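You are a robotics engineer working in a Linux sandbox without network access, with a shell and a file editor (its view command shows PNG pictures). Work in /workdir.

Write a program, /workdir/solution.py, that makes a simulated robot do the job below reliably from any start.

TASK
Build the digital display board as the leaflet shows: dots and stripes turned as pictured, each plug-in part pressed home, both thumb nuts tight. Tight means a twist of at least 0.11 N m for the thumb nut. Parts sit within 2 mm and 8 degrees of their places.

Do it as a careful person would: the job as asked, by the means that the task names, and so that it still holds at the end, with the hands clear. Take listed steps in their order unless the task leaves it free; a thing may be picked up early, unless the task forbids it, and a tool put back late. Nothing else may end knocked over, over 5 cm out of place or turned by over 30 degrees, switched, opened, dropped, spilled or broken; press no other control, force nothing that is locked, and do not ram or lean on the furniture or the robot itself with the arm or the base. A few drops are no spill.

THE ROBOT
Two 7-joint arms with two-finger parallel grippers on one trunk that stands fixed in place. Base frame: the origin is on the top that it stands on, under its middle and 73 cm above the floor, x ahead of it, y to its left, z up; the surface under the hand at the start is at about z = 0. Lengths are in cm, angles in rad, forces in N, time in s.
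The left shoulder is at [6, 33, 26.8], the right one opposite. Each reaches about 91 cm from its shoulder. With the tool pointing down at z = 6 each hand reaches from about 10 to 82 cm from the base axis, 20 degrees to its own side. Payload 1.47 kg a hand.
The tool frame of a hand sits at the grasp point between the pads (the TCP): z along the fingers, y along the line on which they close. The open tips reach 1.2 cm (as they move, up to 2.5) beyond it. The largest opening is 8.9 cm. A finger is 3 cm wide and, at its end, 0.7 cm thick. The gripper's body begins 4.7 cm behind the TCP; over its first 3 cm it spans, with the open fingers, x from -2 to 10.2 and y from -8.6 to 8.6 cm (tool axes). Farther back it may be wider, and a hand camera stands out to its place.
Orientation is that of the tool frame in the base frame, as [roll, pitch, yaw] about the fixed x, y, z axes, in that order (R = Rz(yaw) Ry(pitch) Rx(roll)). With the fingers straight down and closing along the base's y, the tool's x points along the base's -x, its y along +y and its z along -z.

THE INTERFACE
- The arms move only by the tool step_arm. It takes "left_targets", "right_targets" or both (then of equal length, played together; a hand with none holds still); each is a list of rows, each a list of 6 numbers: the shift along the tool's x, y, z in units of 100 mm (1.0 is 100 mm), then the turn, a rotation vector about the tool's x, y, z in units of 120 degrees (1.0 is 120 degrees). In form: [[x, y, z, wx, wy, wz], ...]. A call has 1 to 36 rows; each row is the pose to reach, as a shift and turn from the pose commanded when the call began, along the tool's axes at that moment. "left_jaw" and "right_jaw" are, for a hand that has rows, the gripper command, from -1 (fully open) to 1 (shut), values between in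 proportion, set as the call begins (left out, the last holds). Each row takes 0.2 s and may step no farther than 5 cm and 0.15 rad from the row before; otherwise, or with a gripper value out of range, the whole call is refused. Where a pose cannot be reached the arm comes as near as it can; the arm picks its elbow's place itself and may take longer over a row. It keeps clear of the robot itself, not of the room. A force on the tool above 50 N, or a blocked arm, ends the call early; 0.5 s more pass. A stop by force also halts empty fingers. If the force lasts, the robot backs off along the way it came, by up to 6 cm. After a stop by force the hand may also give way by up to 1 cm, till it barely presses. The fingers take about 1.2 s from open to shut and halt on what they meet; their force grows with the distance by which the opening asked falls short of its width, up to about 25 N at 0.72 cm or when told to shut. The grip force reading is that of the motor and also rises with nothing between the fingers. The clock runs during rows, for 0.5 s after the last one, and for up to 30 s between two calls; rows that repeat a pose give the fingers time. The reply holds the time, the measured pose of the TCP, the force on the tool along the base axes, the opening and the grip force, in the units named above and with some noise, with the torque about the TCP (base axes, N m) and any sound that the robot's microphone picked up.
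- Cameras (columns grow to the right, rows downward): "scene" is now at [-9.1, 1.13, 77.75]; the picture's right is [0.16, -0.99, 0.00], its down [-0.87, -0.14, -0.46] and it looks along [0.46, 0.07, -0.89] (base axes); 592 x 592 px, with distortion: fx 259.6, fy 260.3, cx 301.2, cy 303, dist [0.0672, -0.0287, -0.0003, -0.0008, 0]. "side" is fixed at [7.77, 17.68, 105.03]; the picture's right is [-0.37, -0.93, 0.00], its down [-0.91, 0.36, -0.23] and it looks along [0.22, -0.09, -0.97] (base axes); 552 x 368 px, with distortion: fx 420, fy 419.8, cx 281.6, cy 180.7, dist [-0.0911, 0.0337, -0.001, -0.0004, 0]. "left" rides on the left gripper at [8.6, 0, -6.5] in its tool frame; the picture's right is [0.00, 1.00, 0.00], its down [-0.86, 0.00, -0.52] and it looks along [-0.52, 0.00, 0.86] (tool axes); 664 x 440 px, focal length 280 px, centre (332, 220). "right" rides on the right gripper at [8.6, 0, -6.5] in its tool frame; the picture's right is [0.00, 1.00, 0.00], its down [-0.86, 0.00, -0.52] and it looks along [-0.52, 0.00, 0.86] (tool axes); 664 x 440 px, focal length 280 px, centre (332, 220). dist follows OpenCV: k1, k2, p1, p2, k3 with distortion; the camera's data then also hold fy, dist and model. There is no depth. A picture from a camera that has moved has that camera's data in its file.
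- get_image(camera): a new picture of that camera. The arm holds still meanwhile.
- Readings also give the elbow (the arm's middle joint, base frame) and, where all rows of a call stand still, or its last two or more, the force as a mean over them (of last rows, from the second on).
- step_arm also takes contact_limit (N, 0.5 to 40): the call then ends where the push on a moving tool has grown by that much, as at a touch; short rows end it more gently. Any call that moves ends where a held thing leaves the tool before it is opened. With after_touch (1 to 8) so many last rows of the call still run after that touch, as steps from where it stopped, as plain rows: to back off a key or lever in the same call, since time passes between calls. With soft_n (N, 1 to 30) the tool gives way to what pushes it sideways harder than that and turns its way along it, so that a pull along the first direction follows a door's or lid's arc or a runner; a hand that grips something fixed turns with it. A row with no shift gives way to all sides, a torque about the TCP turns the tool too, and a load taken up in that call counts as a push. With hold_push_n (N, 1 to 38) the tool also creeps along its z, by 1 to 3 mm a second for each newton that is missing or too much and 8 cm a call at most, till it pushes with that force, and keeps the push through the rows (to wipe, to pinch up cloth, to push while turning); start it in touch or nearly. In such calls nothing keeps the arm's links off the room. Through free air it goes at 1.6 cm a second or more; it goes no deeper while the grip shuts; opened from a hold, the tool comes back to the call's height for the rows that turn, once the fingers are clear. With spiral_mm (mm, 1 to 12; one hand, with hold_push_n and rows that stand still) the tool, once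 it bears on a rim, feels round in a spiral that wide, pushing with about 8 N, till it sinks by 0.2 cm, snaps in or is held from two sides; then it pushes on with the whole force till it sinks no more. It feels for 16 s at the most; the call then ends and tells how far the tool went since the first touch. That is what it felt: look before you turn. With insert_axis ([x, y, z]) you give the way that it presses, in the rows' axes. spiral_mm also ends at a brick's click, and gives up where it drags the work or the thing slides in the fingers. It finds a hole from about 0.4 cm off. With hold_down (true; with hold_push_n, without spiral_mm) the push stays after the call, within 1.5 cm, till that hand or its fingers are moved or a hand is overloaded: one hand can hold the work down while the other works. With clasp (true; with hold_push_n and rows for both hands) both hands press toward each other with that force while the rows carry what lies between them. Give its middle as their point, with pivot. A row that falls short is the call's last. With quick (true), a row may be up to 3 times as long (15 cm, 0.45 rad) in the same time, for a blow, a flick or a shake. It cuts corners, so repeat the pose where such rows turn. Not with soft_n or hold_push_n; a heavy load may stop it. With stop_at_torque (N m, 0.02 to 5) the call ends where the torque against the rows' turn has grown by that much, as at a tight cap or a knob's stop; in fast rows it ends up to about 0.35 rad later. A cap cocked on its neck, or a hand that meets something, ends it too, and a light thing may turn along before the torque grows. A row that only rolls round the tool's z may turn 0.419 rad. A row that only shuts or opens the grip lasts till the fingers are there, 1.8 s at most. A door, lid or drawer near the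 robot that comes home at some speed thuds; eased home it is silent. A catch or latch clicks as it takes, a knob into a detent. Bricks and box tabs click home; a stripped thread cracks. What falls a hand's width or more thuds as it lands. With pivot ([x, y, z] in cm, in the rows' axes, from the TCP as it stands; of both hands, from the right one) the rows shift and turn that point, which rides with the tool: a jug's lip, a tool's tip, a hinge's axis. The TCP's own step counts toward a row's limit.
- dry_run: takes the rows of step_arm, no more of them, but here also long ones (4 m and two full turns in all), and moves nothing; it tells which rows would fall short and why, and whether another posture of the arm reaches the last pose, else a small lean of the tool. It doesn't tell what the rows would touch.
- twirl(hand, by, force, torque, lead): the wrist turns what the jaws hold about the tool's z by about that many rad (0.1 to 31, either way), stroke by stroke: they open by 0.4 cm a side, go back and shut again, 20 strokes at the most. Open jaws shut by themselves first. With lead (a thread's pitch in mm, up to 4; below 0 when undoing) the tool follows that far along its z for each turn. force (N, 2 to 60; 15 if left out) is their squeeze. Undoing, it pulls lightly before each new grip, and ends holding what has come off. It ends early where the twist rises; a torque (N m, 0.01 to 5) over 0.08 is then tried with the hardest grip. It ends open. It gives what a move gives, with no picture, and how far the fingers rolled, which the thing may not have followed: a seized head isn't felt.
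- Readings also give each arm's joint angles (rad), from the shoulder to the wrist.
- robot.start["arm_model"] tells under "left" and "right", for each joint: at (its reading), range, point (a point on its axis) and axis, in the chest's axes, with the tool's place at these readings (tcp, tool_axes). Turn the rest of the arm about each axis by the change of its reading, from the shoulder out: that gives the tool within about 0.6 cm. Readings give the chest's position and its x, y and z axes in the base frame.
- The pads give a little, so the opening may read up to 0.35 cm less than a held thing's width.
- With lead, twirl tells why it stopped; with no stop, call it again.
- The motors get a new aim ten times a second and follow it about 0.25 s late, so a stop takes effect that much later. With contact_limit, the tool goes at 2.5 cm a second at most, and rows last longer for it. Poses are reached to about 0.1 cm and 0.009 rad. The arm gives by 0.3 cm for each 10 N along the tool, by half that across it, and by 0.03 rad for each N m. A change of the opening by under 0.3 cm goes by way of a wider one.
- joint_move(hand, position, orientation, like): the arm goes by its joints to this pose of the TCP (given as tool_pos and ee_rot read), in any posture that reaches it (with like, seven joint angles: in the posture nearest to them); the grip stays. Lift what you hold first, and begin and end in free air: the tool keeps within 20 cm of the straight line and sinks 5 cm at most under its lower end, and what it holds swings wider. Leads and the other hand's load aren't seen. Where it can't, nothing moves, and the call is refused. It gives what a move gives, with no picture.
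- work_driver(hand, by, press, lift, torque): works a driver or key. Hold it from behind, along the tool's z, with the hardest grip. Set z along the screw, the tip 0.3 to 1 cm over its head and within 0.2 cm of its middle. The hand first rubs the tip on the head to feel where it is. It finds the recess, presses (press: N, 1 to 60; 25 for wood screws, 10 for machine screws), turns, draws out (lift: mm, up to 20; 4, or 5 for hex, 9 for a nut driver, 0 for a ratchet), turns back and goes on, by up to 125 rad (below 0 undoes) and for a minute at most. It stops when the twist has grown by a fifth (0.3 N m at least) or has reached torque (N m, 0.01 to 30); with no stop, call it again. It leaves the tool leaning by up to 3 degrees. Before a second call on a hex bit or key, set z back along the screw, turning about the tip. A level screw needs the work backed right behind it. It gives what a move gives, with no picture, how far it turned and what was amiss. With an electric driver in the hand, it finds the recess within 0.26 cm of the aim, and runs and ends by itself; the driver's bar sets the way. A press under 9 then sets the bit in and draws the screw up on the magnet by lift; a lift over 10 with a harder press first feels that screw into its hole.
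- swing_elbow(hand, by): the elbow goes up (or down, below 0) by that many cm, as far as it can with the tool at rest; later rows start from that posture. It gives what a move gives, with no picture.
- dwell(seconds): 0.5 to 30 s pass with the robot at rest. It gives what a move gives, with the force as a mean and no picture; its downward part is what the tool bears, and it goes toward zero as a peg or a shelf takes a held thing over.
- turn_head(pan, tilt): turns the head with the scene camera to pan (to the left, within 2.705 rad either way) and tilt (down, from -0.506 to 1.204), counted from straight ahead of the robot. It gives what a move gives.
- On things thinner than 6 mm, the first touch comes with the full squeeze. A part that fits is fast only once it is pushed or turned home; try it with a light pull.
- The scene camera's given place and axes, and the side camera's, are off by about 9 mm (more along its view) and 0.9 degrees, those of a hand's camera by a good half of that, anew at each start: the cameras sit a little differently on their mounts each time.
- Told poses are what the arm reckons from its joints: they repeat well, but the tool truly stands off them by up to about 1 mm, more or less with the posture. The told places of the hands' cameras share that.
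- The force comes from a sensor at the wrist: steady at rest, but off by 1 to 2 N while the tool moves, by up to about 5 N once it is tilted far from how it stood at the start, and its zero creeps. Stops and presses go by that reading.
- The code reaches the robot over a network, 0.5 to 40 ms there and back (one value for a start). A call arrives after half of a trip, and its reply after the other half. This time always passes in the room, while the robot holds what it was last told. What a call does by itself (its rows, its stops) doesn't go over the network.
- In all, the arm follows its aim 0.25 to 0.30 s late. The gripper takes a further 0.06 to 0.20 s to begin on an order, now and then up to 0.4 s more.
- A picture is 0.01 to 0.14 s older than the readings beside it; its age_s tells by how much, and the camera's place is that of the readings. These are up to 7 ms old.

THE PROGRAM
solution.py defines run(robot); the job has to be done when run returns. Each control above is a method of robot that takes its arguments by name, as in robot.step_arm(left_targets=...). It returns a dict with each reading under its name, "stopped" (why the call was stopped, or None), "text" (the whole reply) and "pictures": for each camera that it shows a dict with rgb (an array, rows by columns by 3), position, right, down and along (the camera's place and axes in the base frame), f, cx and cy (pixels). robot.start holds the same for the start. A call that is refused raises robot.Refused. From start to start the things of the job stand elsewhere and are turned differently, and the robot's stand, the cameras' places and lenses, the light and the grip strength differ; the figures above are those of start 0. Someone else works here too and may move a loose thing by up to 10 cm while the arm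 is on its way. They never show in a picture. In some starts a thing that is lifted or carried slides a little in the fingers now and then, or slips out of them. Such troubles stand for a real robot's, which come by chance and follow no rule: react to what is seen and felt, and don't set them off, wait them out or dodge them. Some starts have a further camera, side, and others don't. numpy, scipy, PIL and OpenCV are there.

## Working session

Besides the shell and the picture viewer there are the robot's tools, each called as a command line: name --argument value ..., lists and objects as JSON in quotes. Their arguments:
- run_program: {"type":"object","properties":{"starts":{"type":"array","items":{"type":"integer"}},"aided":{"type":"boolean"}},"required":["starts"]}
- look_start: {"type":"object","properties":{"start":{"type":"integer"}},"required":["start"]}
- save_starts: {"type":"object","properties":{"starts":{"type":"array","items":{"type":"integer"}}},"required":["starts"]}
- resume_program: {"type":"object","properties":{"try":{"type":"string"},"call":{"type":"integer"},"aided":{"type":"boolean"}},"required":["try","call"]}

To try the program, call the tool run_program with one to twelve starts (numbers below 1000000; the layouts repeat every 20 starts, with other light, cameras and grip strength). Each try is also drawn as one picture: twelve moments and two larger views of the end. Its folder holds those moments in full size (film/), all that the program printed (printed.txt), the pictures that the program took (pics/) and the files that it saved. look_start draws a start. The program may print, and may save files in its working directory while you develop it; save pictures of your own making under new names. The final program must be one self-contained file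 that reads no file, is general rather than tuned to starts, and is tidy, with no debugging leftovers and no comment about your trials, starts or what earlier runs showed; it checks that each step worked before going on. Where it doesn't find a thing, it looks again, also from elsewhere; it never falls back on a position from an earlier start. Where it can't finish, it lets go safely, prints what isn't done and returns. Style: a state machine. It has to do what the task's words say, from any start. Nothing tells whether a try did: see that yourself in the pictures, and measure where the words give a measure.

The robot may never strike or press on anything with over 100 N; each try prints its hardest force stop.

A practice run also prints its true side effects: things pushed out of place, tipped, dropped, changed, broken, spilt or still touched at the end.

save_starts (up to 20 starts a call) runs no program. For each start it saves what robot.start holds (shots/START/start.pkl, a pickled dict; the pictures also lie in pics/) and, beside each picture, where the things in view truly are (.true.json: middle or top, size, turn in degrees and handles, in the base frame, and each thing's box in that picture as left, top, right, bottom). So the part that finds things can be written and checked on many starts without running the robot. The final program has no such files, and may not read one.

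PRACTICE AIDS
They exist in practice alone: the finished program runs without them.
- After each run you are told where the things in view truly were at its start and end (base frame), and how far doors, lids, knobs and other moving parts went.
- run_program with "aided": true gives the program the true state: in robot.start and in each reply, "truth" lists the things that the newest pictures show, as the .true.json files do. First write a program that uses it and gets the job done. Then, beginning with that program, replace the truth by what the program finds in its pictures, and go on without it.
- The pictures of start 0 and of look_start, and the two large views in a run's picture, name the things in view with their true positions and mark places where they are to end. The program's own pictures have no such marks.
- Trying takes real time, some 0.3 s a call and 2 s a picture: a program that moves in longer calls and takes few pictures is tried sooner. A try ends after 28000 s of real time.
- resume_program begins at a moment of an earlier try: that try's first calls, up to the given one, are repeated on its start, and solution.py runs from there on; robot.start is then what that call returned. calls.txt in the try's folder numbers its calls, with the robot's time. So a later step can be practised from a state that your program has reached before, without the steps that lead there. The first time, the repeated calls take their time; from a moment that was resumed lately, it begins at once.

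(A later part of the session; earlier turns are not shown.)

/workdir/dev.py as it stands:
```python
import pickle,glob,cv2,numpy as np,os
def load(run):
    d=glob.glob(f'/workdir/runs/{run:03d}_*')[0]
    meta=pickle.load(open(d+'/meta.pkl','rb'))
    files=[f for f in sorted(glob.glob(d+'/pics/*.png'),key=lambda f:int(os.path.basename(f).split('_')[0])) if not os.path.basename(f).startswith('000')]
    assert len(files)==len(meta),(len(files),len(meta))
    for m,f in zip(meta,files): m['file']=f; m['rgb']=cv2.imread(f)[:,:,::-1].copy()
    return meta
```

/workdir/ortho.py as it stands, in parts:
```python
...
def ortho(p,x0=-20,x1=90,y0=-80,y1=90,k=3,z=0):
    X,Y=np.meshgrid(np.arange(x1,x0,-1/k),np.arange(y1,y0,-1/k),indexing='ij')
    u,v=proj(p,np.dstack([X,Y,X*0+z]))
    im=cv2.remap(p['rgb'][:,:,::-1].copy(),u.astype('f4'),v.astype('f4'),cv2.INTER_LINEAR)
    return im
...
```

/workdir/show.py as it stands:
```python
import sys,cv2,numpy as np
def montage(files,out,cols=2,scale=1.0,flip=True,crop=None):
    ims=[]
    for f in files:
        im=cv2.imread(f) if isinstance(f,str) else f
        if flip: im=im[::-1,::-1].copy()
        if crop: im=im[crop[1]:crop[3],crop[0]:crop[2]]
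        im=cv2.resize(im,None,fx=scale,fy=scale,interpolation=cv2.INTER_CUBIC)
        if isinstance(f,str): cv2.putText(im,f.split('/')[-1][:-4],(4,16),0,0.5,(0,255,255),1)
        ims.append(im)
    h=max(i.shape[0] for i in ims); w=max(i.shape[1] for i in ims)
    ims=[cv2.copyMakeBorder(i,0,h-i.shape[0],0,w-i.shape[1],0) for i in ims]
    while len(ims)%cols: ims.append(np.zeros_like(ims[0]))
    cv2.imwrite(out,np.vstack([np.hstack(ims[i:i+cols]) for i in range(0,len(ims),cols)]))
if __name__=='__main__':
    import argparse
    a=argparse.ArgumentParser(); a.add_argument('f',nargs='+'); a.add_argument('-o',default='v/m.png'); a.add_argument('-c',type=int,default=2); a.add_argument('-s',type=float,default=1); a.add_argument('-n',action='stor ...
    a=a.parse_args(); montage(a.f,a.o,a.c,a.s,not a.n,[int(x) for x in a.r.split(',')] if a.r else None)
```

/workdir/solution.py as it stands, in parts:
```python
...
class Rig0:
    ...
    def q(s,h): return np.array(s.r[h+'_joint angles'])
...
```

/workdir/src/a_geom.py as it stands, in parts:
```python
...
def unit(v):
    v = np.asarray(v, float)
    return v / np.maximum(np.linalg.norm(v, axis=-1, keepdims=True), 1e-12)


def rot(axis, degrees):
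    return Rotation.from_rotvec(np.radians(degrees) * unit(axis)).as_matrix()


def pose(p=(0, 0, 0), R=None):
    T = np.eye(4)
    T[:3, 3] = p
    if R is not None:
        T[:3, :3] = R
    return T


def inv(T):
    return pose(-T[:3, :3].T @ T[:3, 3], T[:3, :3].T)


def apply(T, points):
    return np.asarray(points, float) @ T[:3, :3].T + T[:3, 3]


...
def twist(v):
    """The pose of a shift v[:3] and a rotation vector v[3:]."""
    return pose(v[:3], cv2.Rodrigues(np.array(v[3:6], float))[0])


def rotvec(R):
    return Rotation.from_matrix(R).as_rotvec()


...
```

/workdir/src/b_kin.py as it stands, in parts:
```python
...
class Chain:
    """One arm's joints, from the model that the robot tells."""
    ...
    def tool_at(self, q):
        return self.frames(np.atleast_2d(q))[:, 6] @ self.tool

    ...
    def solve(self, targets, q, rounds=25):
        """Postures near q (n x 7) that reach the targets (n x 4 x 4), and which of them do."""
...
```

View /workdir/v/m.png

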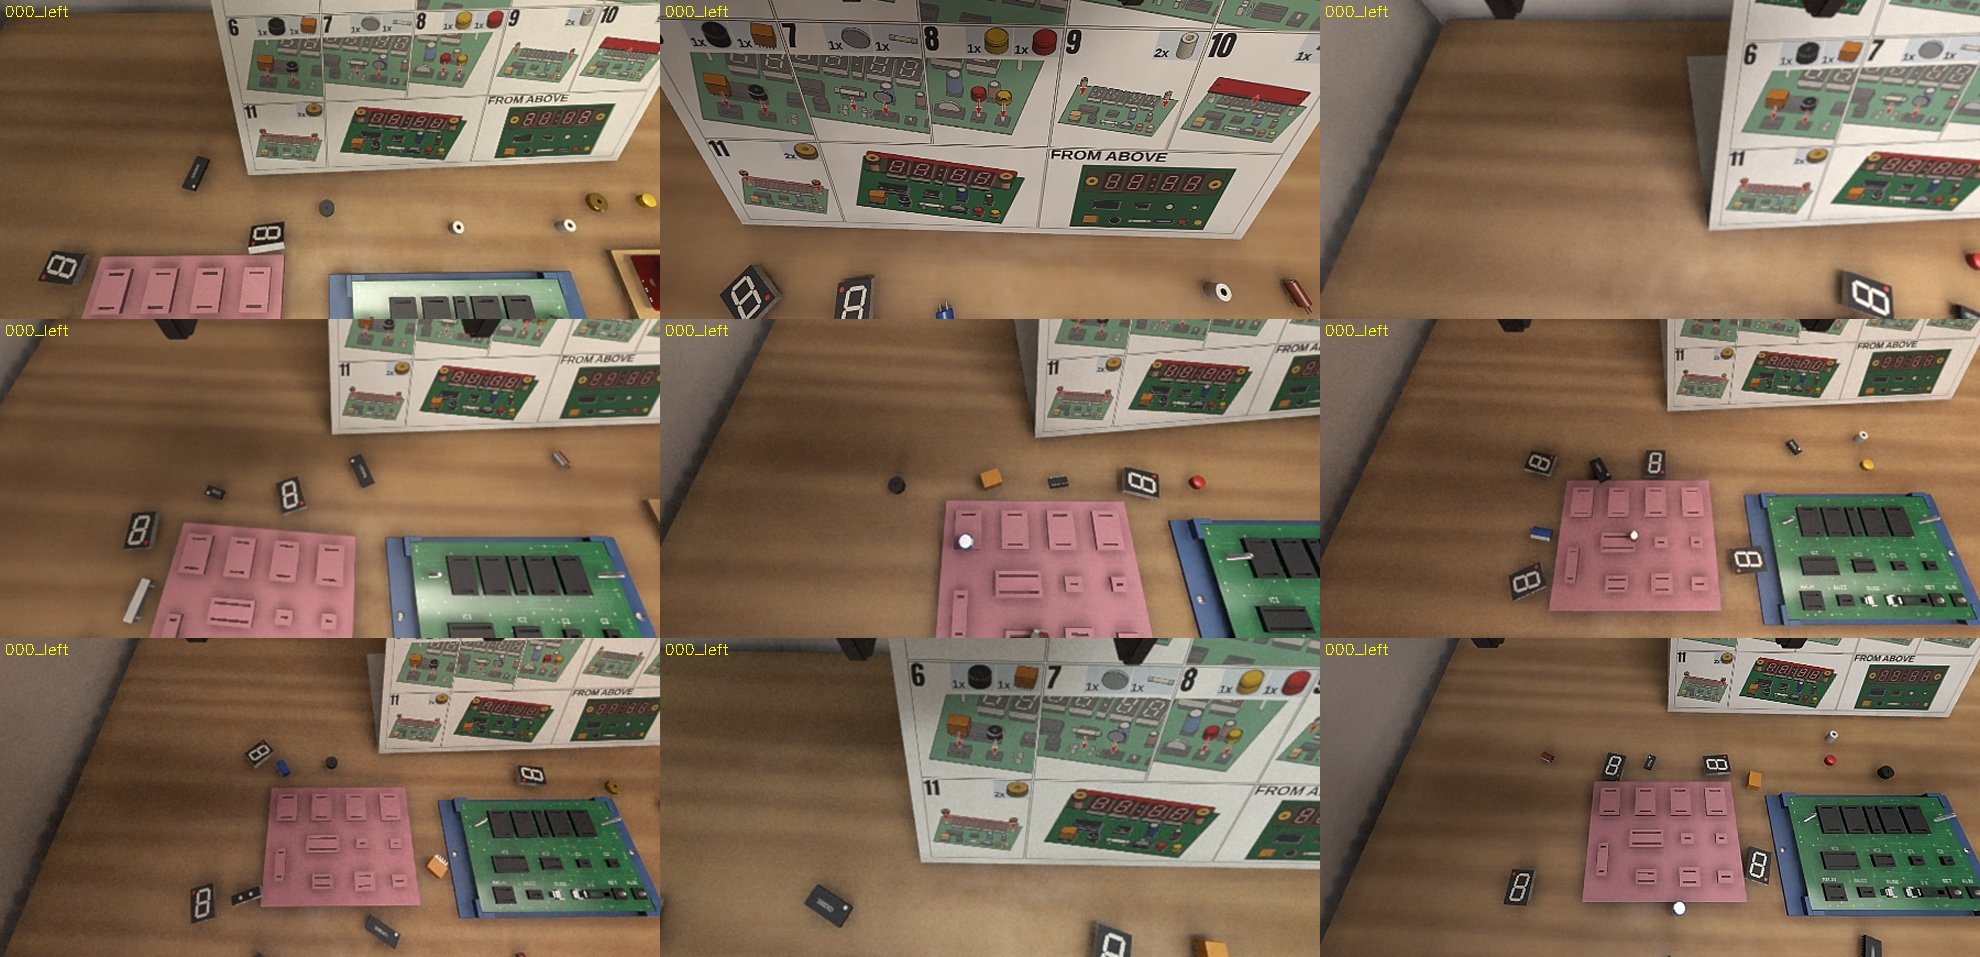

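```bash
cd /workdir
cat > src/c_solid.py <<'E'

# ----------------------------------------------------------------------------
# Shapes: convex solids with painted faces
# ----------------------------------------------------------------------------


@dataclass
class Solid:
    corners: np.ndarray
    faces: list
    paints: list
    flat: bool = False
    thin: bool = False

    def __post_init__(self):
        loops = [self.corners[f] for f in self.faces]
        self.normals = unit([np.cross(p, np.roll(p, -1, 0)).sum(0) for p in loops])
        self.offsets = np.array([n @ p[0] for n, p in zip(self.normals, loops)])

    def moved(self, T):
        return Solid(apply(T, self.corners), self.faces, self.paints, self.flat, self.thin)


def prism(outline, z0, z1, paint, top=None, bottom=None, **flags):
    """A convex outline drawn up from z0 to z1; `paint` is one for all sides, or a list."""
    outline = np.array(outline, float)
    n = len(outline)
    if np.sum(outline[:, 0] * np.roll(outline[:, 1], -1) - outline[:, 1] * np.roll(outline[:, 0], -1)) < 0:
        outline = outline[::-1]
    sides = [paint] * n if isinstance(paint, str) else list(paint)
    corners = np.vstack([np.c_[outline, np.full(n, z0)], np.c_[outline, np.full(n, z1)]])
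    faces = [[i, (i + 1) % n, (i + 1) % n + n, i + n] for i in range(n)] + [list(range(n, 2 * n)), list(range(n))[::-1]]
    return Solid(corners, faces, sides + [top or sides[0], bottom or sides[0]], **flags)


def oblong(x, y, length, width):
    return [(x + i * length / 2, y + j * width / 2) for i, j in ((-1, -1), (1, -1), (1, 1), (-1, 1))]


def circle(x, y, radius, n=24):
    a = (np.arange(n) + 0.5) * 2 * np.pi / n
    return np.c_[x + radius * np.cos(a), y + radius * np.sin(a)]


def mark(outline, z, paint):
    """Print on an upward face at the height z."""
    return prism(outline, z - 0.001, z + 0.008, paint, flat=True)


class Shape:
    """Solids with sample points along their edges and over their faces."""

    def __init__(self, solids, step=0.1):
        self.solids = solids
        self.corners = np.vstack([s.corners for s in solids])
        self.centre = (self.corners.min(0) + self.corners.max(0)) / 2
        self.radius = np.linalg.norm(self.corners - self.centre, axis=1).max()
        self.step = step
        bodies = [s for s in solids if not s.flat] or solids
        self.plane_normals = np.vstack([s.normals for s in bodies])
        self.plane_offsets = np.concatenate([s.offsets for s in bodies])
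        self.first_plane = np.cumsum([0] + [len(s.faces) for s in bodies[:-1]])
        self._edges = None
        self._skins = {}

    def distance(self, points):
        """A lower bound of the distance from points to the shape; below 0 inside it."""
        gaps = points @ self.plane_normals.T - self.plane_offsets
        return np.maximum.reduceat(gaps, self.first_plane, axis=-1).min(-1)

    def hides(self, points, eye, grow=-0.005):
        """Which of the points the shape hides from the eye."""
        gaps = (points @ self.plane_normals.T - self.plane_offsets - grow).astype(np.float32)
        rate = (self.plane_normals @ eye - self.plane_offsets - grow).astype(np.float32) - gaps
        rate[np.abs(rate) < 1e-6] = 1e-6
        t = -gaps / rate
        enter = np.maximum.reduceat(np.where(rate < 0, t, 0), self.first_plane, axis=1)
        leave = np.minimum.reduceat(np.where(rate > 0, t, 1), self.first_plane, axis=1)
        return (np.maximum(enter, 0) < leave).any(1)

    @property
    def edges(self):
        """Points on the edges, with the edge's direction and the normals and paints of its two faces."""
        if self._edges is None:
            rows, paints = [], []
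            for s in self.solids:
                if s.thin:
                    continue
                owner = {(f[i - 1], f[i]): k for k, f in enumerate(s.faces) for i in range(len(f))}
                for (i, j), a in owner.items():
                    b, along = owner[j, i], s.corners[j] - s.corners[i]
                    length = np.linalg.norm(along)
                    if i < j and length > 0.015:
                        n = max(1, round(length / self.step))
                        for t in (np.arange(n) + 0.5) / n:
                            rows.append([s.corners[i] + t * along, along / n, s.normals[a], s.normals[b]])
                            paints.append([PAINTS.index(s.paints[a]), PAINTS.index(s.paints[b])])
            self._edges = *np.array(rows).transpose(1, 0, 2), np.array(paints)
        return self._edges

    def skin(self, step):
        """Points over the outer faces, with their normals scaled by the area that they stand for, and their paints."""
        if step not in self._skins:
            points, areas, paints = [], [], []
            marks = [s for s in self.solids if s.flat]
            for s in self.solids:
                for face, normal, paint in zip(s.faces, s.normals, s.paints):
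                    if s.thin or (s.flat and face is not s.faces[-2]):
                        continue
                    p, area = scatter(s.corners[face], normal, step)
                    keep = self.distance(p + 0.02 * normal) > 0
                    for m in marks:
                        if m is not s:
                            keep &= ((p + 0.004 * normal) @ m.normals.T - m.offsets).max(1) > 0
                    points += list(p[keep])
                    areas += [normal * area] * keep.sum()
                    paints += [PAINTS.index(paint)] * keep.sum()
            self._skins[step] = np.array(points, np.float32), np.array(areas, np.float32), np.array(paints)
        return self._skins[step]


def scatter(loop, normal, step):
    """Points spread evenly over a convex face, and the area of each."""
    sides = np.roll(loop, -1, 0) - loop
    u = unit(sides[np.linalg.norm(sides, axis=1).argmax()])
    axes = np.array([u, np.cross(normal, u)])
    flat = (loop - loop[0]) @ axes.T
    low, span = flat.min(0), np.ptp(flat, axis=0)
    n = np.maximum(1, np.round(span / step)).astype(int)
    grid = low + (np.argwhere(np.ones(n)) + 0.5) * span / n
    points = loop[0] + grid @ axes
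    inward = np.cross(normal, sides)
    points = points[(points @ inward.T >= np.sum(inward * loop, 1)).all(1)]
    return points, np.linalg.norm(np.cross(loop, np.roll(loop, -1, 0)).sum(0)) / 2 / max(len(points), 1)
E
cat > exp/meas.py <<'E'
# dev: measuring dimensions with edge fits
import sys; sys.path.insert(0,'/workdir')
from dev import *
exec(''.join(open('/workdir/src/'+f).read() for f in ('a_geom.py','c_solid.py')))
PAINTS=['black','white','red','green','blue','metal','wood','pink','brown','orange','yellow','brass','slot','navy','glass','grey']
F,CC=280.,np.array([331.5,219.5])
def told(m): return pose(m['position'],Rotation.from_matrix(np.array([m['right'],m['down'],m['along']]).T).as_matrix())
def proj(C,P):
    d=(P-C[:3,3])@C[:3,:3]; return d[...,:2]/np.maximum(d[...,2:],0.5)*F+CC
def visible(shape,T,C,crease=False,occ=()):
    P,t,na,nb,pa=shape.edges; eye=apply(inv(T),C[:3,3]); v=eye-P
    fa=(na*v).sum(1)>0; fb=(nb*v).sum(1)>0
    k=np.flatnonzero((fa^fb)|(fa&fb&((pa[:,0]!=pa[:,1])|(crease&((na*nb).sum(1)<0.5)))))
    k=k[~shape.hides(P[k],eye)]
    for s,To in occ: k=k[~s.hides(apply(inv(To)@T,P[k]),apply(inv(To),C[:3,3]),0.1)]
    return k
def measure(img,C,P,t,reach):
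    uv=proj(C,P); d=proj(C,P+0.01*unit(t))-uv; d=unit(d); n=d[:,::-1]*[1,-1]
    s=np.arange(-reach-1,reach+1.01,0.5)
    prof=0
    for o in (-1,0,1):
        g=(uv[:,None]+s[None,:,None]*n[:,None]+o*d[:,None]).astype('f4')
        prof=prof+cv2.remap(img,g[...,0],g[...,1],cv2.INTER_CUBIC)/3
    g=np.linalg.norm(prof[:,2:]-prof[:,:-2],axis=2); s=s[1:-1]
    pk=(g[:,1:-1]>=g[:,2:])&(g[:,1:-1]>=g[:,:-2])
    sc=g[:,1:-1]*pk*np.exp(-s[1:-1]**2/2/reach**2); i=sc.argmax(1)+1; r=np.arange(len(P))
    a,b,c=g[r,i-1],g[r,i],g[r,i+1]; off=s[i]+0.25*(a-c)/np.minimum(a-2*b+c,-1e-6)
    ok=(sc.max(1)>4)&(uv>5).all(1)&(uv<[658,434]).all(1)
    return uv+n*np.where(ok,off,0)[:,None],n,np.minimum(b/12,1)*ok
def prep(m): return cv2.GaussianBlur(m['rgb'].astype('f4'),(0,0),0.6)
def handmask(m):
    g=cv2.GaussianBlur(m['rgb'].max(2),(0,0),2)<62; lab,n=ndimage.label(g); ids=set(lab[-1])-{0}
    return cv2.dilate(np.isin(lab,list(ids)).astype('u1'),np.ones((9,9)))>0
def fit_params(build,p0,views,Cs,reaches=(4,3,2,1.5),crease=False,prior=None,masks=None):
    """build(p)->(shape,T); sample count must not change with p so points are mapped through solid corners"""
    p=np.array(p0,float); imgs=[prep(m) for m in views]
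    for reach in reaches:
        sh,T=build(p); P,t,*_=sh.edges
        # linear map of every edge sample on corners
        idx=[];base=0
        for s in sh.solids:
            if not s.thin:
                owner={(f[i-1],f[i]):k for k,f in enumerate(s.faces) for i in range(len(f))}
                for (i,j) in owner:
                    L=np.linalg.norm(s.corners[j]-s.corners[i])
                    if i<j and L>0.015:
                        n=max(1,round(L/sh.step)); idx+=[(base+i,base+j,(q+.5)/n) for q in range(n)]
            base+=len(s.corners)
        idx=np.array(idx); I,J,W=idx[:,0].astype(int),idx[:,1].astype(int),idx[:,2:]
        def pts(p):
            s,T=build(p); return apply(T,s.corners[I]*(1-W)+s.corners[J]*W)
        P0=pts(p); dP=np.array([(pts(p+1e-3*e)-P0)/1e-3 for e in np.eye(len(p))])
        obs=[]
        for vi,(im,C) in enumerate(zip(imgs,Cs)):
            k=visible(sh,T,C,crease); q,n,w=measure(im,C,P0[k],t[k]@T[:3,:3].T,reach)
            if masks is not None: u=np.clip(q.astype(int),0,[663,439]); w=w*~masks[vi][u[:,1],u[:,0]]
            obs.append((k,q,n,w))
        def res(d):
            Q=P0+np.tensordot(d,dP,1)
            r=[((proj(C,Q[k])-q)*n).sum(1)*w for C,(k,q,n,w) in zip(Cs,obs)]
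            return np.concatenate(r+[(p+d-p0)/(prior if prior is not None else 1.)*0.3])
        r=optimize.least_squares(res,np.zeros(len(p)),loss='cauchy',f_scale=reach/5); p=p+r.x
    return p,np.median(np.abs(r.fun[r.fun!=0]))
def draw(m,C,items,k=3,half=None,centre=None,crease=True,gain=0.7):
    im=cv2.resize(m['rgb'][:,:,::-1],None,fx=k,fy=k,interpolation=cv2.INTER_CUBIC); im=(255*(im/255)**gain).astype('u1')
    for sh,T in items:
        i=visible(sh,T,C,crease)
        for u in proj(C,apply(T,sh.edges[0][i])): 
            if np.abs(u).max()<2000: cv2.circle(im,tuple(int(round(x)) for x in (u+0.5)*k-0.5),0 if k<4 else 1,(0,255,255),-1)
    if half: im=cv2.getRectSubPix(im,(2*half*k,2*half*k) if np.isscalar(half) else (2*half[0]*k,2*half[1]*k),tuple(float(x) for x in (proj(C,np.array(centre,float))+.5)*k))
    return im[::-1,::-1].copy()
from show import montage
np.set_printoptions(precision=3,suppress=True,linewidth=160)
E
cat > exp/m1.py <<'E'
exec(open('/workdir/exp/meas.py').read())
M=load(3); B=pickle.load(open('/workdir/exp/ba0.pkl','rb')); V=M[:16]; Cs=B['C']; masks=[handmask(m) for m in V]
TB=pose([33.1,2.25,0],rot(Z,-90))
for n,p in dict(d1=(-5.1,3.3,2.3,3.2),d4=(5.1,3.3,2.3,3.2),ic1=(-5.2,-1.2,3.8,1.85),ic2=(-.4,-1.2,2.2,1.4),c1=(3.4,-1.2,1.3,.93),c2=(6.8,-1.2,1.1,.93),rel=(-6.8,-4.3,2.1,1.7),buz=(-3.4,-4.3,1.55,1),cell=(3.5,-4.3,2.6,.9,2.3),set=(6,-4.3,1.2,1.2,1.8),alm=(8.1,-4.3,1.2,1.2,1.8)).items():
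    p=p if len(p)==5 else p+(1.98,)
    print(n,*fit_params(lambda p:(Shape([prism(oblong(*p[:4]),1.4,p[4],'black')]),TB),p,V,Cs,(3,2,1.5),masks=masks))
for n,(u,v,L,g) in dict(d1=(-5.1,3.3,1.3,1.27),d2=(-2.2,3.3,1.3,1.27),col=(0,3.3,.55,1.27),d3=(2.2,3.3,1.3,1.27),d4=(5.1,3.3,1.3,1.27),ic1=(-5.2,-1.2,3.35,.6),ic2=(-.4,-1.2,1.75,.38),rel=(-6.8,-4.3,1.35,.5),c1=(3.4,-1.2,.65,0),c2=(6.8,-1.2,.5,0),buz=(-3.4,-4.3,.9,0)).items():
    print('slot',n,*fit_params(lambda p:(Shape([mark(oblong(p[0],p[1]+s*p[4],p[2],p[3]),p[5],'slot') for s in ((1,-1) if g else (0,))]+[prism(oblong(0,0,1,1),0,.1,'green',thin=True)]),TB),(u,v,L,.14,g,1.97),V,Cs,(1.5,1.5,1),masks=masks))
print('pcb',*fit_params(lambda p:(Shape([prism(oblong(*p[:4]),1.24,1.4,'green')],0.3),TB@pose(R=rot(Z,p[4]))),(0,0,18,11.2,0),V,Cs,(6,4,3,2,1.5),masks=masks))
print('plate',*fit_params(lambda p:(Shape([prism(oblong(*p[:4]),0,p[4],'blue')],0.3),TB),(0,0,22.4,13,.3),V,Cs,(10,6,4,3,2,1.5),masks=masks))
for u in (-7.9,7.9): print('stud',*fit_params(lambda p:(Shape([prism(circle(*p[:3]),1.45,p[3],'metal')]),TB),(u,3.3,.15,4.3),V,Cs,(6,4,3,2,1.5),masks=masks))
for u in (6,8.1): print('stem',*fit_params(lambda p:(Shape([prism(circle(*p[:3]),1.8,p[3],'metal')]),TB),(u,-4.3,.17,2.3),V,Cs,(3,2,1.5),masks=masks))
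it=[(Shape([prism(oblong(0,0,18,11.2),1.24,1.4,'green'),prism(oblong(0,0,22.4,13),0,.3,'blue')]+[prism(circle(u,3.3,.15),1.4,4.3,'metal') for u in (-7.9,7.9)],0.2),TB)]
montage([draw(V[7],Cs[7],it,5,(70,50),apply(TB,[0.3,-4.3,2])),draw(V[13],Cs[13],it,5,(70,50),apply(TB,[0.3,-4.3,2])),draw(V[1],Cs[1],it,5,(70,50),apply(TB,[0.3,-4.3,2])),draw(V[13],Cs[13],it,5,(70,50),apply(TB,[6,-4.3,2])),draw(V[13],Cs[13],it,5,(70,50),apply(TB,[7.9,3.3,3])),draw(V[2],Cs[2],it,5,(70,50),apply(TB,[9,-5.3,1.4]))],'/workdir/v/m.png',2,1,False)
E
python3 exp/m1.py
```

```text
d1 [-5.104  3.314  2.297  3.197  2.013] 0.09789922998326475
d4 [5.088 3.299 2.291 3.194 2.015] 0.08307958329892974
ic1 [-5.207 -1.183  3.792  1.796  2.012] 0.09731271203909747
ic2 [-0.412 -1.19   2.197  1.296  2.012] 0.09644672196103282
c1 [ 3.382 -1.194  1.299  0.899  2.014] 0.10511928050911773
c2 [ 6.779 -1.198  1.096  0.897  2.012] 0.08766537480581539
rel [-6.81  -4.274  2.094  1.694  2.007] 0.08610754223488187
buz [-3.412 -4.278  1.498  0.998  2.015] 0.1005138676450988
cell [ 3.478 -4.29   2.586  0.878  2.301] 0.14096400587959926
set [ 6.085 -4.291  1.178  1.187  1.832] 0.14016815777845695
alm [ 8.276 -4.293  1.178  1.19   1.84 ] 0.13399972430821067
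slot d1 [-5.102  3.312  1.323  0.159  1.269  1.968] 0.14733145125038752
slot d2 [-2.207  3.309  1.325  0.159  1.269  1.969] 0.15678334426454704
slot col [-0.007  3.305  0.558  0.161  1.268  1.975] 0.10506856481350942
slot d3 [2.191 3.301 1.325 0.164 1.271 1.974] 0.14488656044572906
slot d4 [5.085 3.302 1.327 0.162 1.27  1.966] 0.1164223150805057
slot ic1 [-5.206 -1.183  3.352  0.154  0.599  1.964] 0.12269273802661333
slot ic2 [-0.414 -1.189  1.754  0.153  0.38   1.961] 0.10045215709949643
slot rel [-6.805 -4.275  1.351  0.156  0.498  1.969] 0.11999207362449199
slot c1 [ 3.385 -1.196  0.656  0.153  0.     1.965] 0.10528660913275316
slot c2 [ 6.778 -1.2    0.491  0.153  0.     1.967] 0.12138985819280682
slot buz [-3.413 -4.279  0.896  0.151  0.     1.966] 0.09618925011115209
pcb [-0.014 -0.082 17.933 11.573 -0.06 ] 0.26206197192480624
plate [-0.015  0.104 23.255 13.163  0.357] 0.30281642794924885
stud [-7.854  3.224  0.116  4.278] 0.3909004614505777
stud [7.876 3.216 0.102 4.375] 0.4054090086075557
stem [ 6.077 -4.293  0.198  2.269] 0.23150586142385296
stem [ 8.275 -4.296  0.197  2.266] 0.20459470392062787
```

View /workdir/v/m.png

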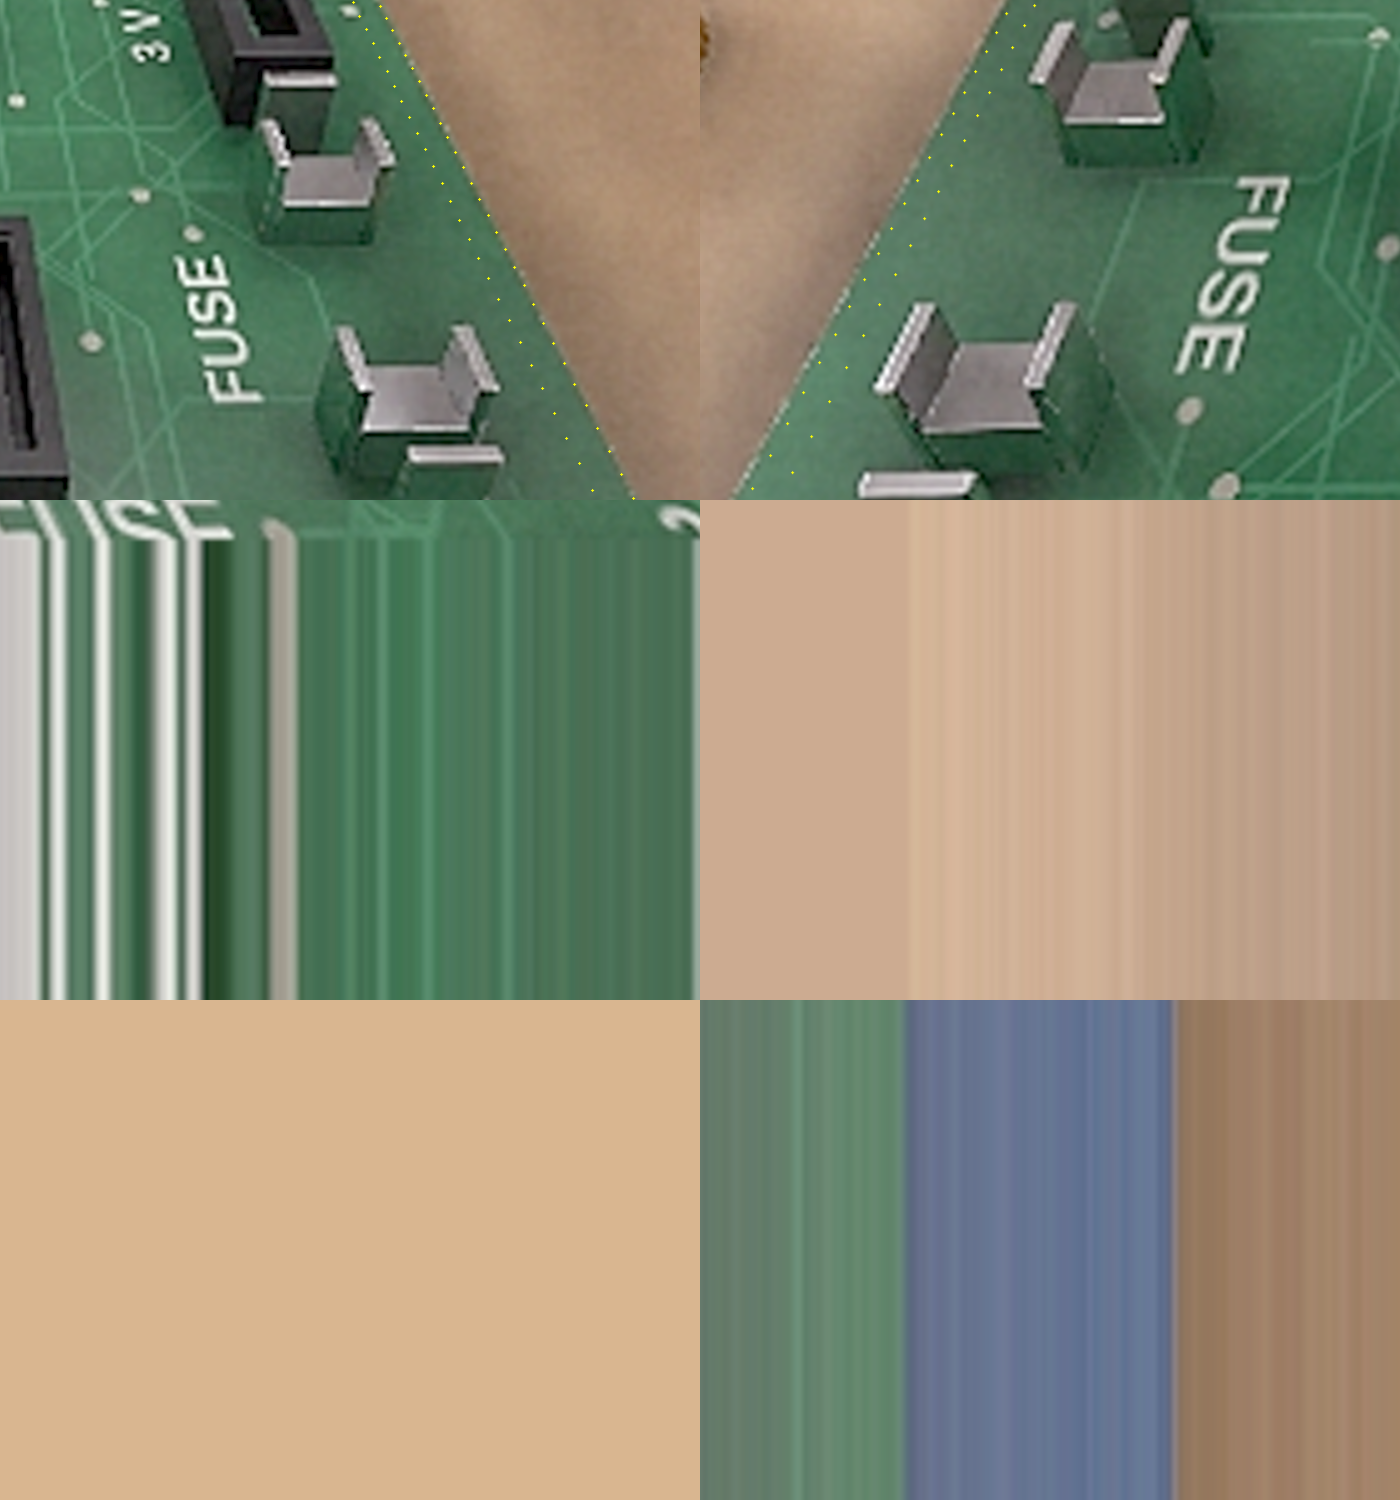

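```bash
cd /workdir; cat > exp/m2.py <<'E'
exec(open('/workdir/exp/meas.py').read())
import ortho
PAINTS+=[]
def wire(p,solids,k=2):
    im=cv2.resize(p['rgb'][:,:,::-1],None,fx=k,fy=k,interpolation=cv2.INTER_CUBIC)
    P=Shape(solids,0.5).edges[0]; u,v=ortho.proj(p,P)
    for a,b in zip(u,v): cv2.circle(im,(int(a*k),int(b*k)),1,(0,255,255),-1)
    return im
mast=[prism(circle(0,0,4.5,8),0,5,'black'),prism(oblong(-1.5,0,19,5.5),8,11,'black'),prism(circle(0,0,2,8),0,70,'black').moved(pose([-4,0,11],rot(Y,-12)))]
out=[]
for s,(xl,yl) in {12:(39,4),15:(49,-8),7:(40.5,4),3:(51.5,-10.5)}.items():
    p=pickle.load(open(f'/workdir/shots/{s}/start.pkl','rb'))['pictures']['scene']
    leaf=[prism(oblong(0.25,0,.5,42),0,36,'white').moved(pose([xl,yl,0],rot(Y,30)))]
    cols=[prism(circle(6,y,6.4,8),0,1,'white') for y in (33,-33)]
    out.append(wire(p,mast+leaf+cols)[100:900])
montage(out,'/workdir/v/m.png',2,0.7,False)
M=load(3); B=pickle.load(open('/workdir/exp/ba0.pkl','rb'))
MOUNT=pose([8.605,-0.006,-6.405],Rotation.from_matrix([[0.0013,-0.8555,-0.5177],[1,0.0013,0.0004],[0.0003,-0.5177,0.8555]]).as_matrix())
C=MOUNT@twist(B['y'][:6]); print(C)
def tipz(w): return np.sqrt(5.5**2-(w/2-0.9)**2)-3.12
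AX=pose(R=np.array([[0,0,1],[1,0,0],[0,1,0.]]))
def fingers(w,p):
    dx,dy,dz,hw,t1,t2,l1,l2,gap=p
    out=[]
    for s in (1,-1):
        y=w/2+gap; z=tipz(w)+dz
        out.append(prism([(s*y+dy,z),(s*(y+t1)+dy,z),(s*(y+t1)+dy,z-l2),(s*y+dy,z-l2)],dx-hw,dx+hw,'black').moved(AX))
        out.append(prism([(s*(y+.2)+dy,z-l1),(s*(y+t2)+dy,z-l1),(s*(y+t2)+dy,z-l2),(s*(y+.2)+dy,z-l2)],dx-hw,dx+hw,'black').moved(AX))
    return Shape(out,0.15)
p=[0,0,0.1,1.55,.65,1.3,1.9,4.4,0]
ims=[]
for i in (18,20,22,24):
    w=M[i]['w']['right']; print(w)
    ims.append(draw(M[i],C,[(fingers(w,p),np.eye(4))],3,(170 if i==18 else 110,105),[0,-1.5 if i==18 else 0,-0.5],gain=0.45))
montage(ims,'/workdir/v/m2.png',2,0.85,False)
E
python3 exp/m2.py
```

```text
[[-0.008 -0.855 -0.518  8.204]
 [ 1.    -0.007 -0.003 -0.312]
 [-0.001 -0.518  0.855 -6.478]
 [ 0.     0.     0.     1.   ]]
8.88
4.49
2.21
0.0
```

View /workdir/v/m.png

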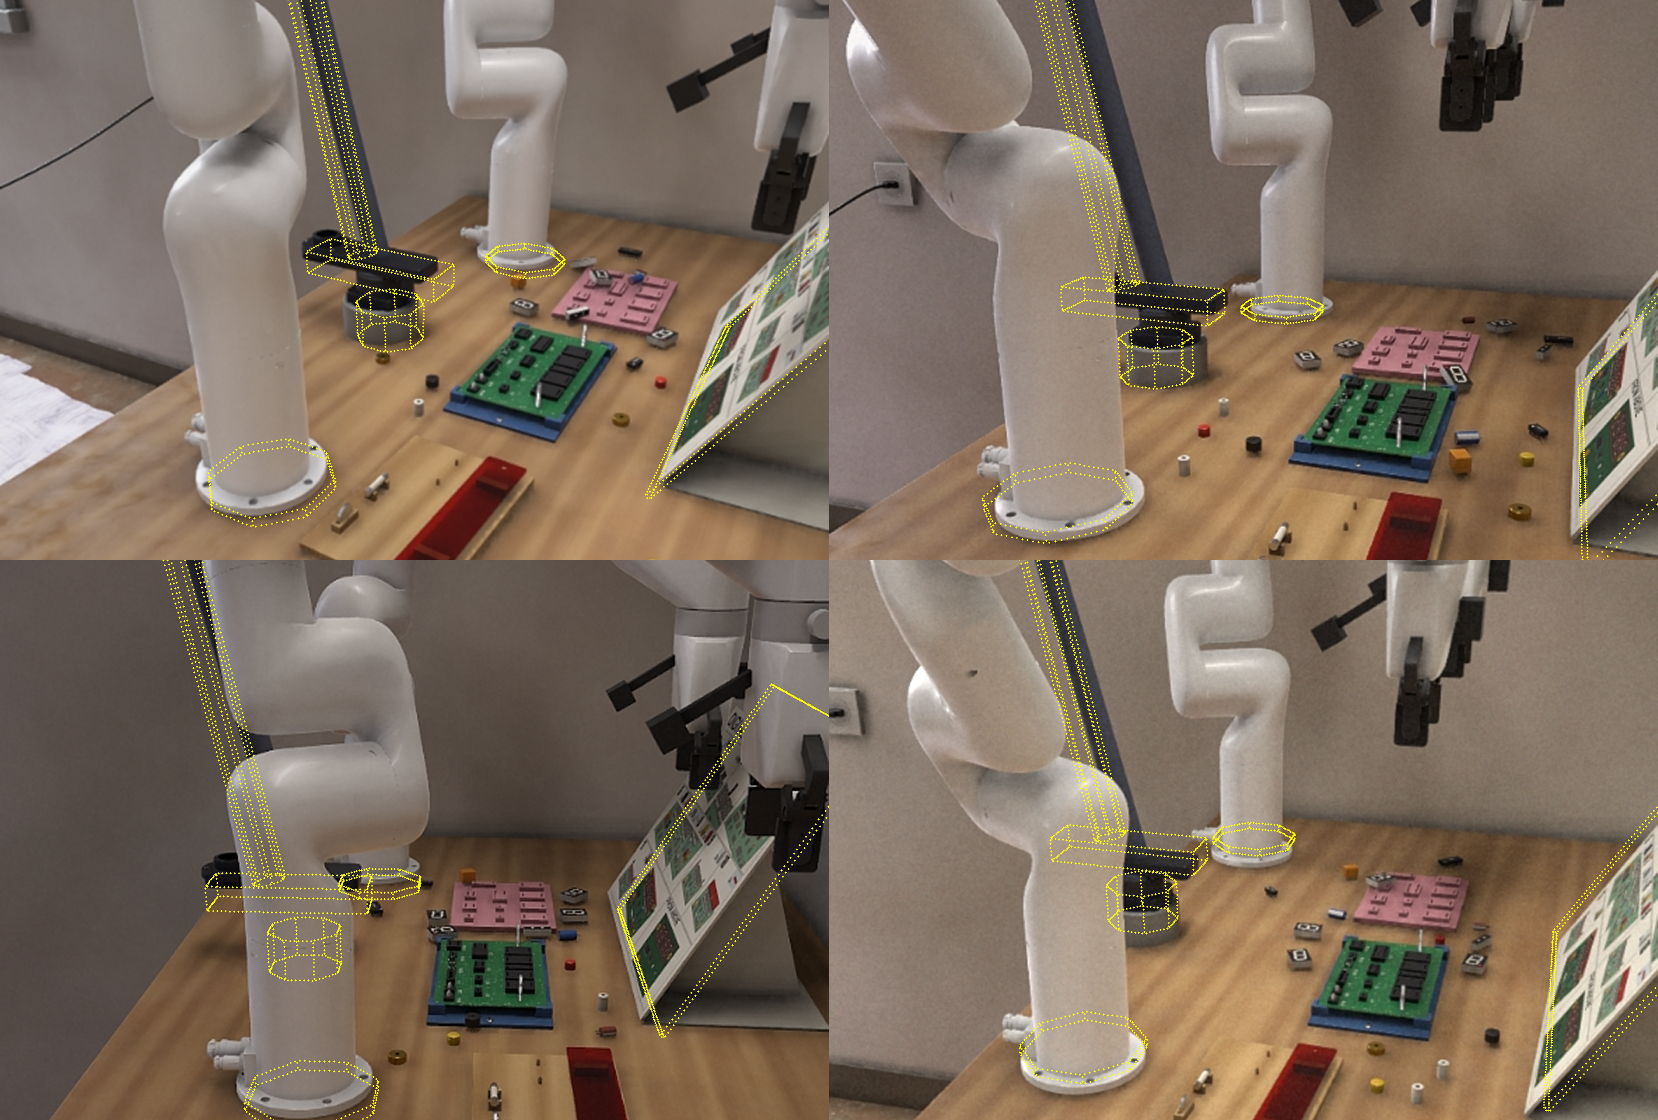

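View /workdir/v/m2.png

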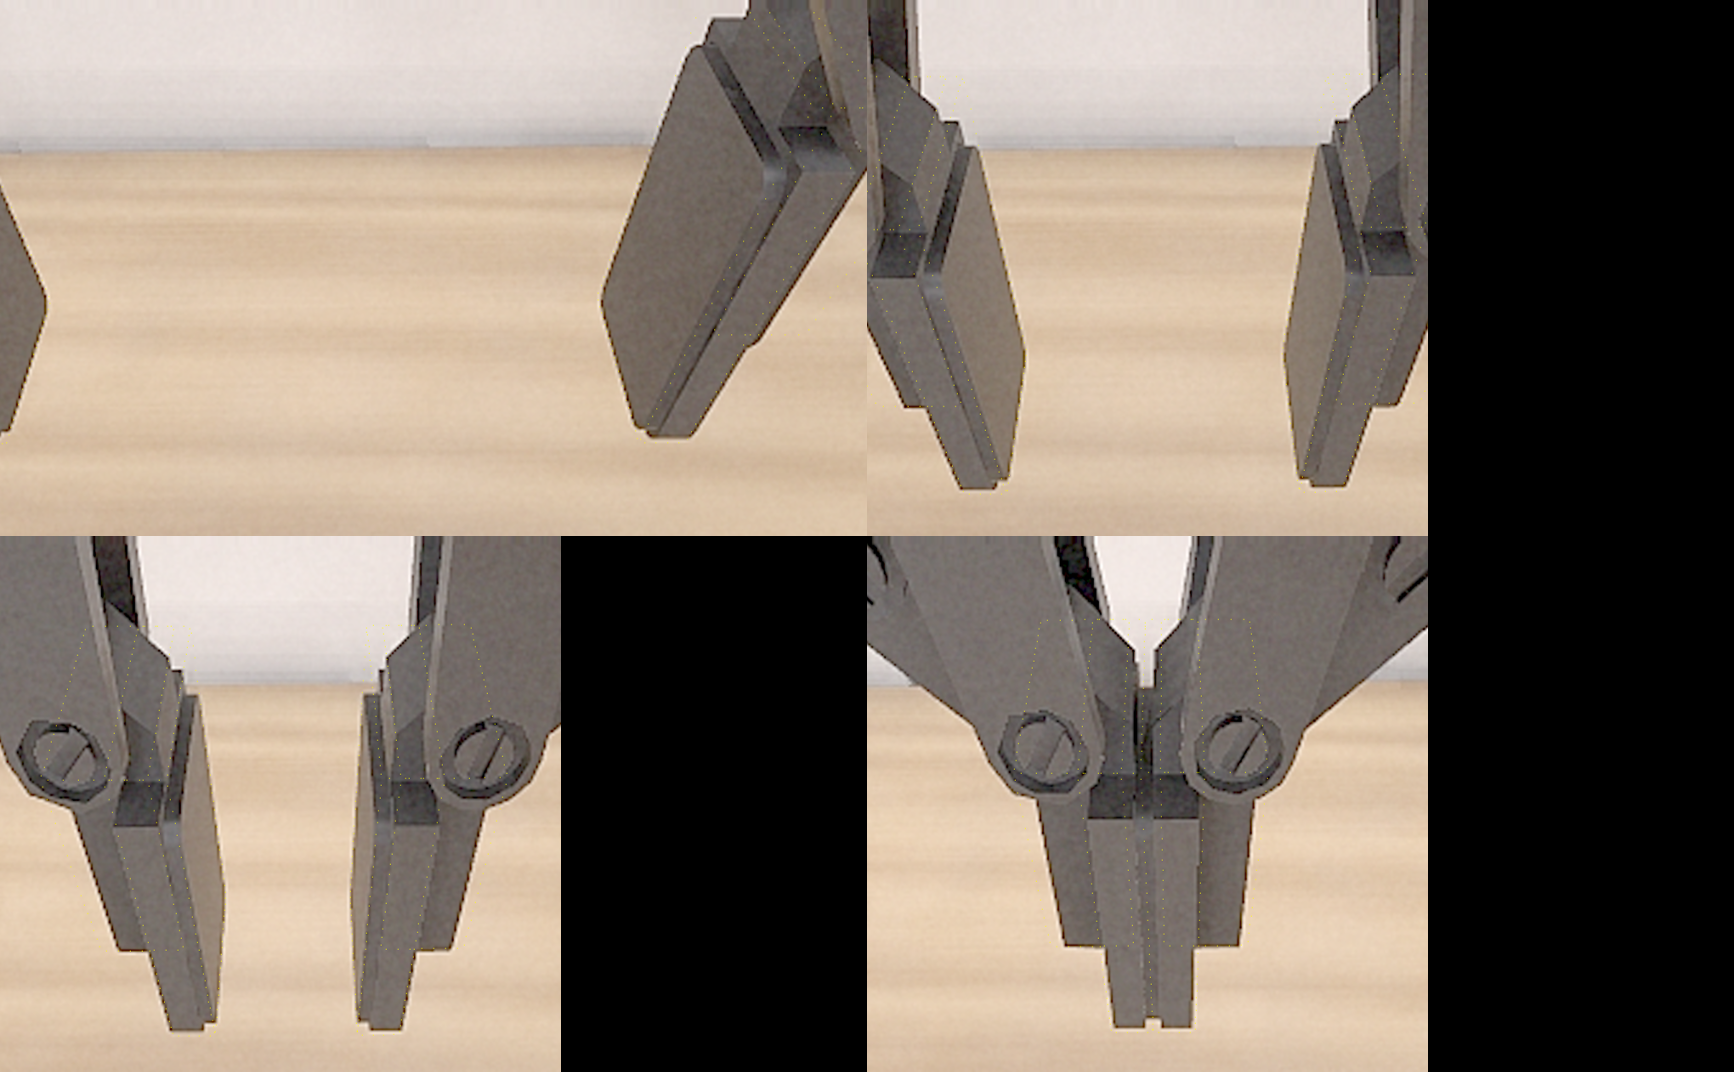

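```bash
cd /workdir; cat > exp/kin2.py <<'E'
import pickle,numpy as np,sys,time,re
exec(open('/workdir/src/a_geom.py').read()+open('/workdir/src/b_kin.py').read())
np.set_printoptions(precision=2,suppress=True)
d=pickle.load(open(f'/workdir/shots/0/start.pkl','rb'))
txt=open('/workdir/runs/002_start0/printed.txt').read()
for h in ('left','right'):
    C=Chain(d['arm_model'][h],np.array(d['chest position']))
    Q=[np.array(d[h+'_joint angles'])]+[np.array(eval(x)) for x in re.findall(h+r'_joint angles: (\[.*?\])',txt)]
    for a,b in zip(Q,Q[1:]):
        if np.abs(a-b).max()<0.05: continue
        A,B=C.tool_at(a)[0],C.tool_at(b)[0]; D=inv(A)@B; v=np.r_[D[:3,3],rotvec(D[:3,:3])]; q=a[None]
        for t in np.linspace(0,1,12): q,ok=C.solve((A@twist(v*t))[None],q)
        print(h,b,q[0]-b)
E
python3 exp/kin2.py
```

```text
left [ 0.95 -1.15 -0.61  2.52 -0.56  1.67 -2.53] [ 0.01 -0.01 -0.   -0.   -0.01  0.01  0.01]
right [ 0.72  0.03  0.13  2.13 -0.49  0.74 -1.97] [ 0.01 -0.   -0.01  0.    0.   -0.   -0.  ]
right [ 0.68  0.14  0.07  2.06 -0.76  0.61 -1.82] [ 0.01 -0.   -0.01  0.    0.   -0.   -0.  ]
right [ 0.71  0.46  0.14  1.8  -0.64  0.68 -1.85] [ 0.01 -0.   -0.01  0.    0.01 -0.   -0.  ]
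right [ 0.53  0.21  0.11  2.16 -0.63  0.49 -1.99] [ 0.01 -0.   -0.01  0.    0.   -0.   -0.  ]
right [ 0.62  0.42  0.04  2.01 -0.69  0.45 -1.89] [-0.03  0.    0.04 -0.   -0.02  0.01  0.02]
right [ 0.5   0.04  0.33  2.27 -0.01  0.84 -2.31] [ 0.01 -0.   -0.01  0.    0.   -0.   -0.  ]
right [ 0.56  0.03  0.39  2.45 -0.02  0.67 -2.19] [ 0. -0. -0.  0.  0.  0. -0.]
right [ 0.36  0.56  0.3   1.68  0.15  1.35 -2.56] [ 0.01 -0.   -0.01 -0.    0.01  0.   -0.  ]
right [ 0.54  0.03  0.4   2.45 -0.02  0.66 -2.18] [ 0.01 -0.   -0.01  0.    0.   -0.   -0.  ]
right [ 0.32 -0.53  0.    2.97  0.    0.71 -2.82] [-0.02 -0.    0.02 -0.    0.02  0.   -0.01]
right [ 0.34 -0.8  -0.02  2.63 -0.01  1.31 -2.81] [-0.02  0.    0.02  0.    0.01 -0.   -0.01]
```

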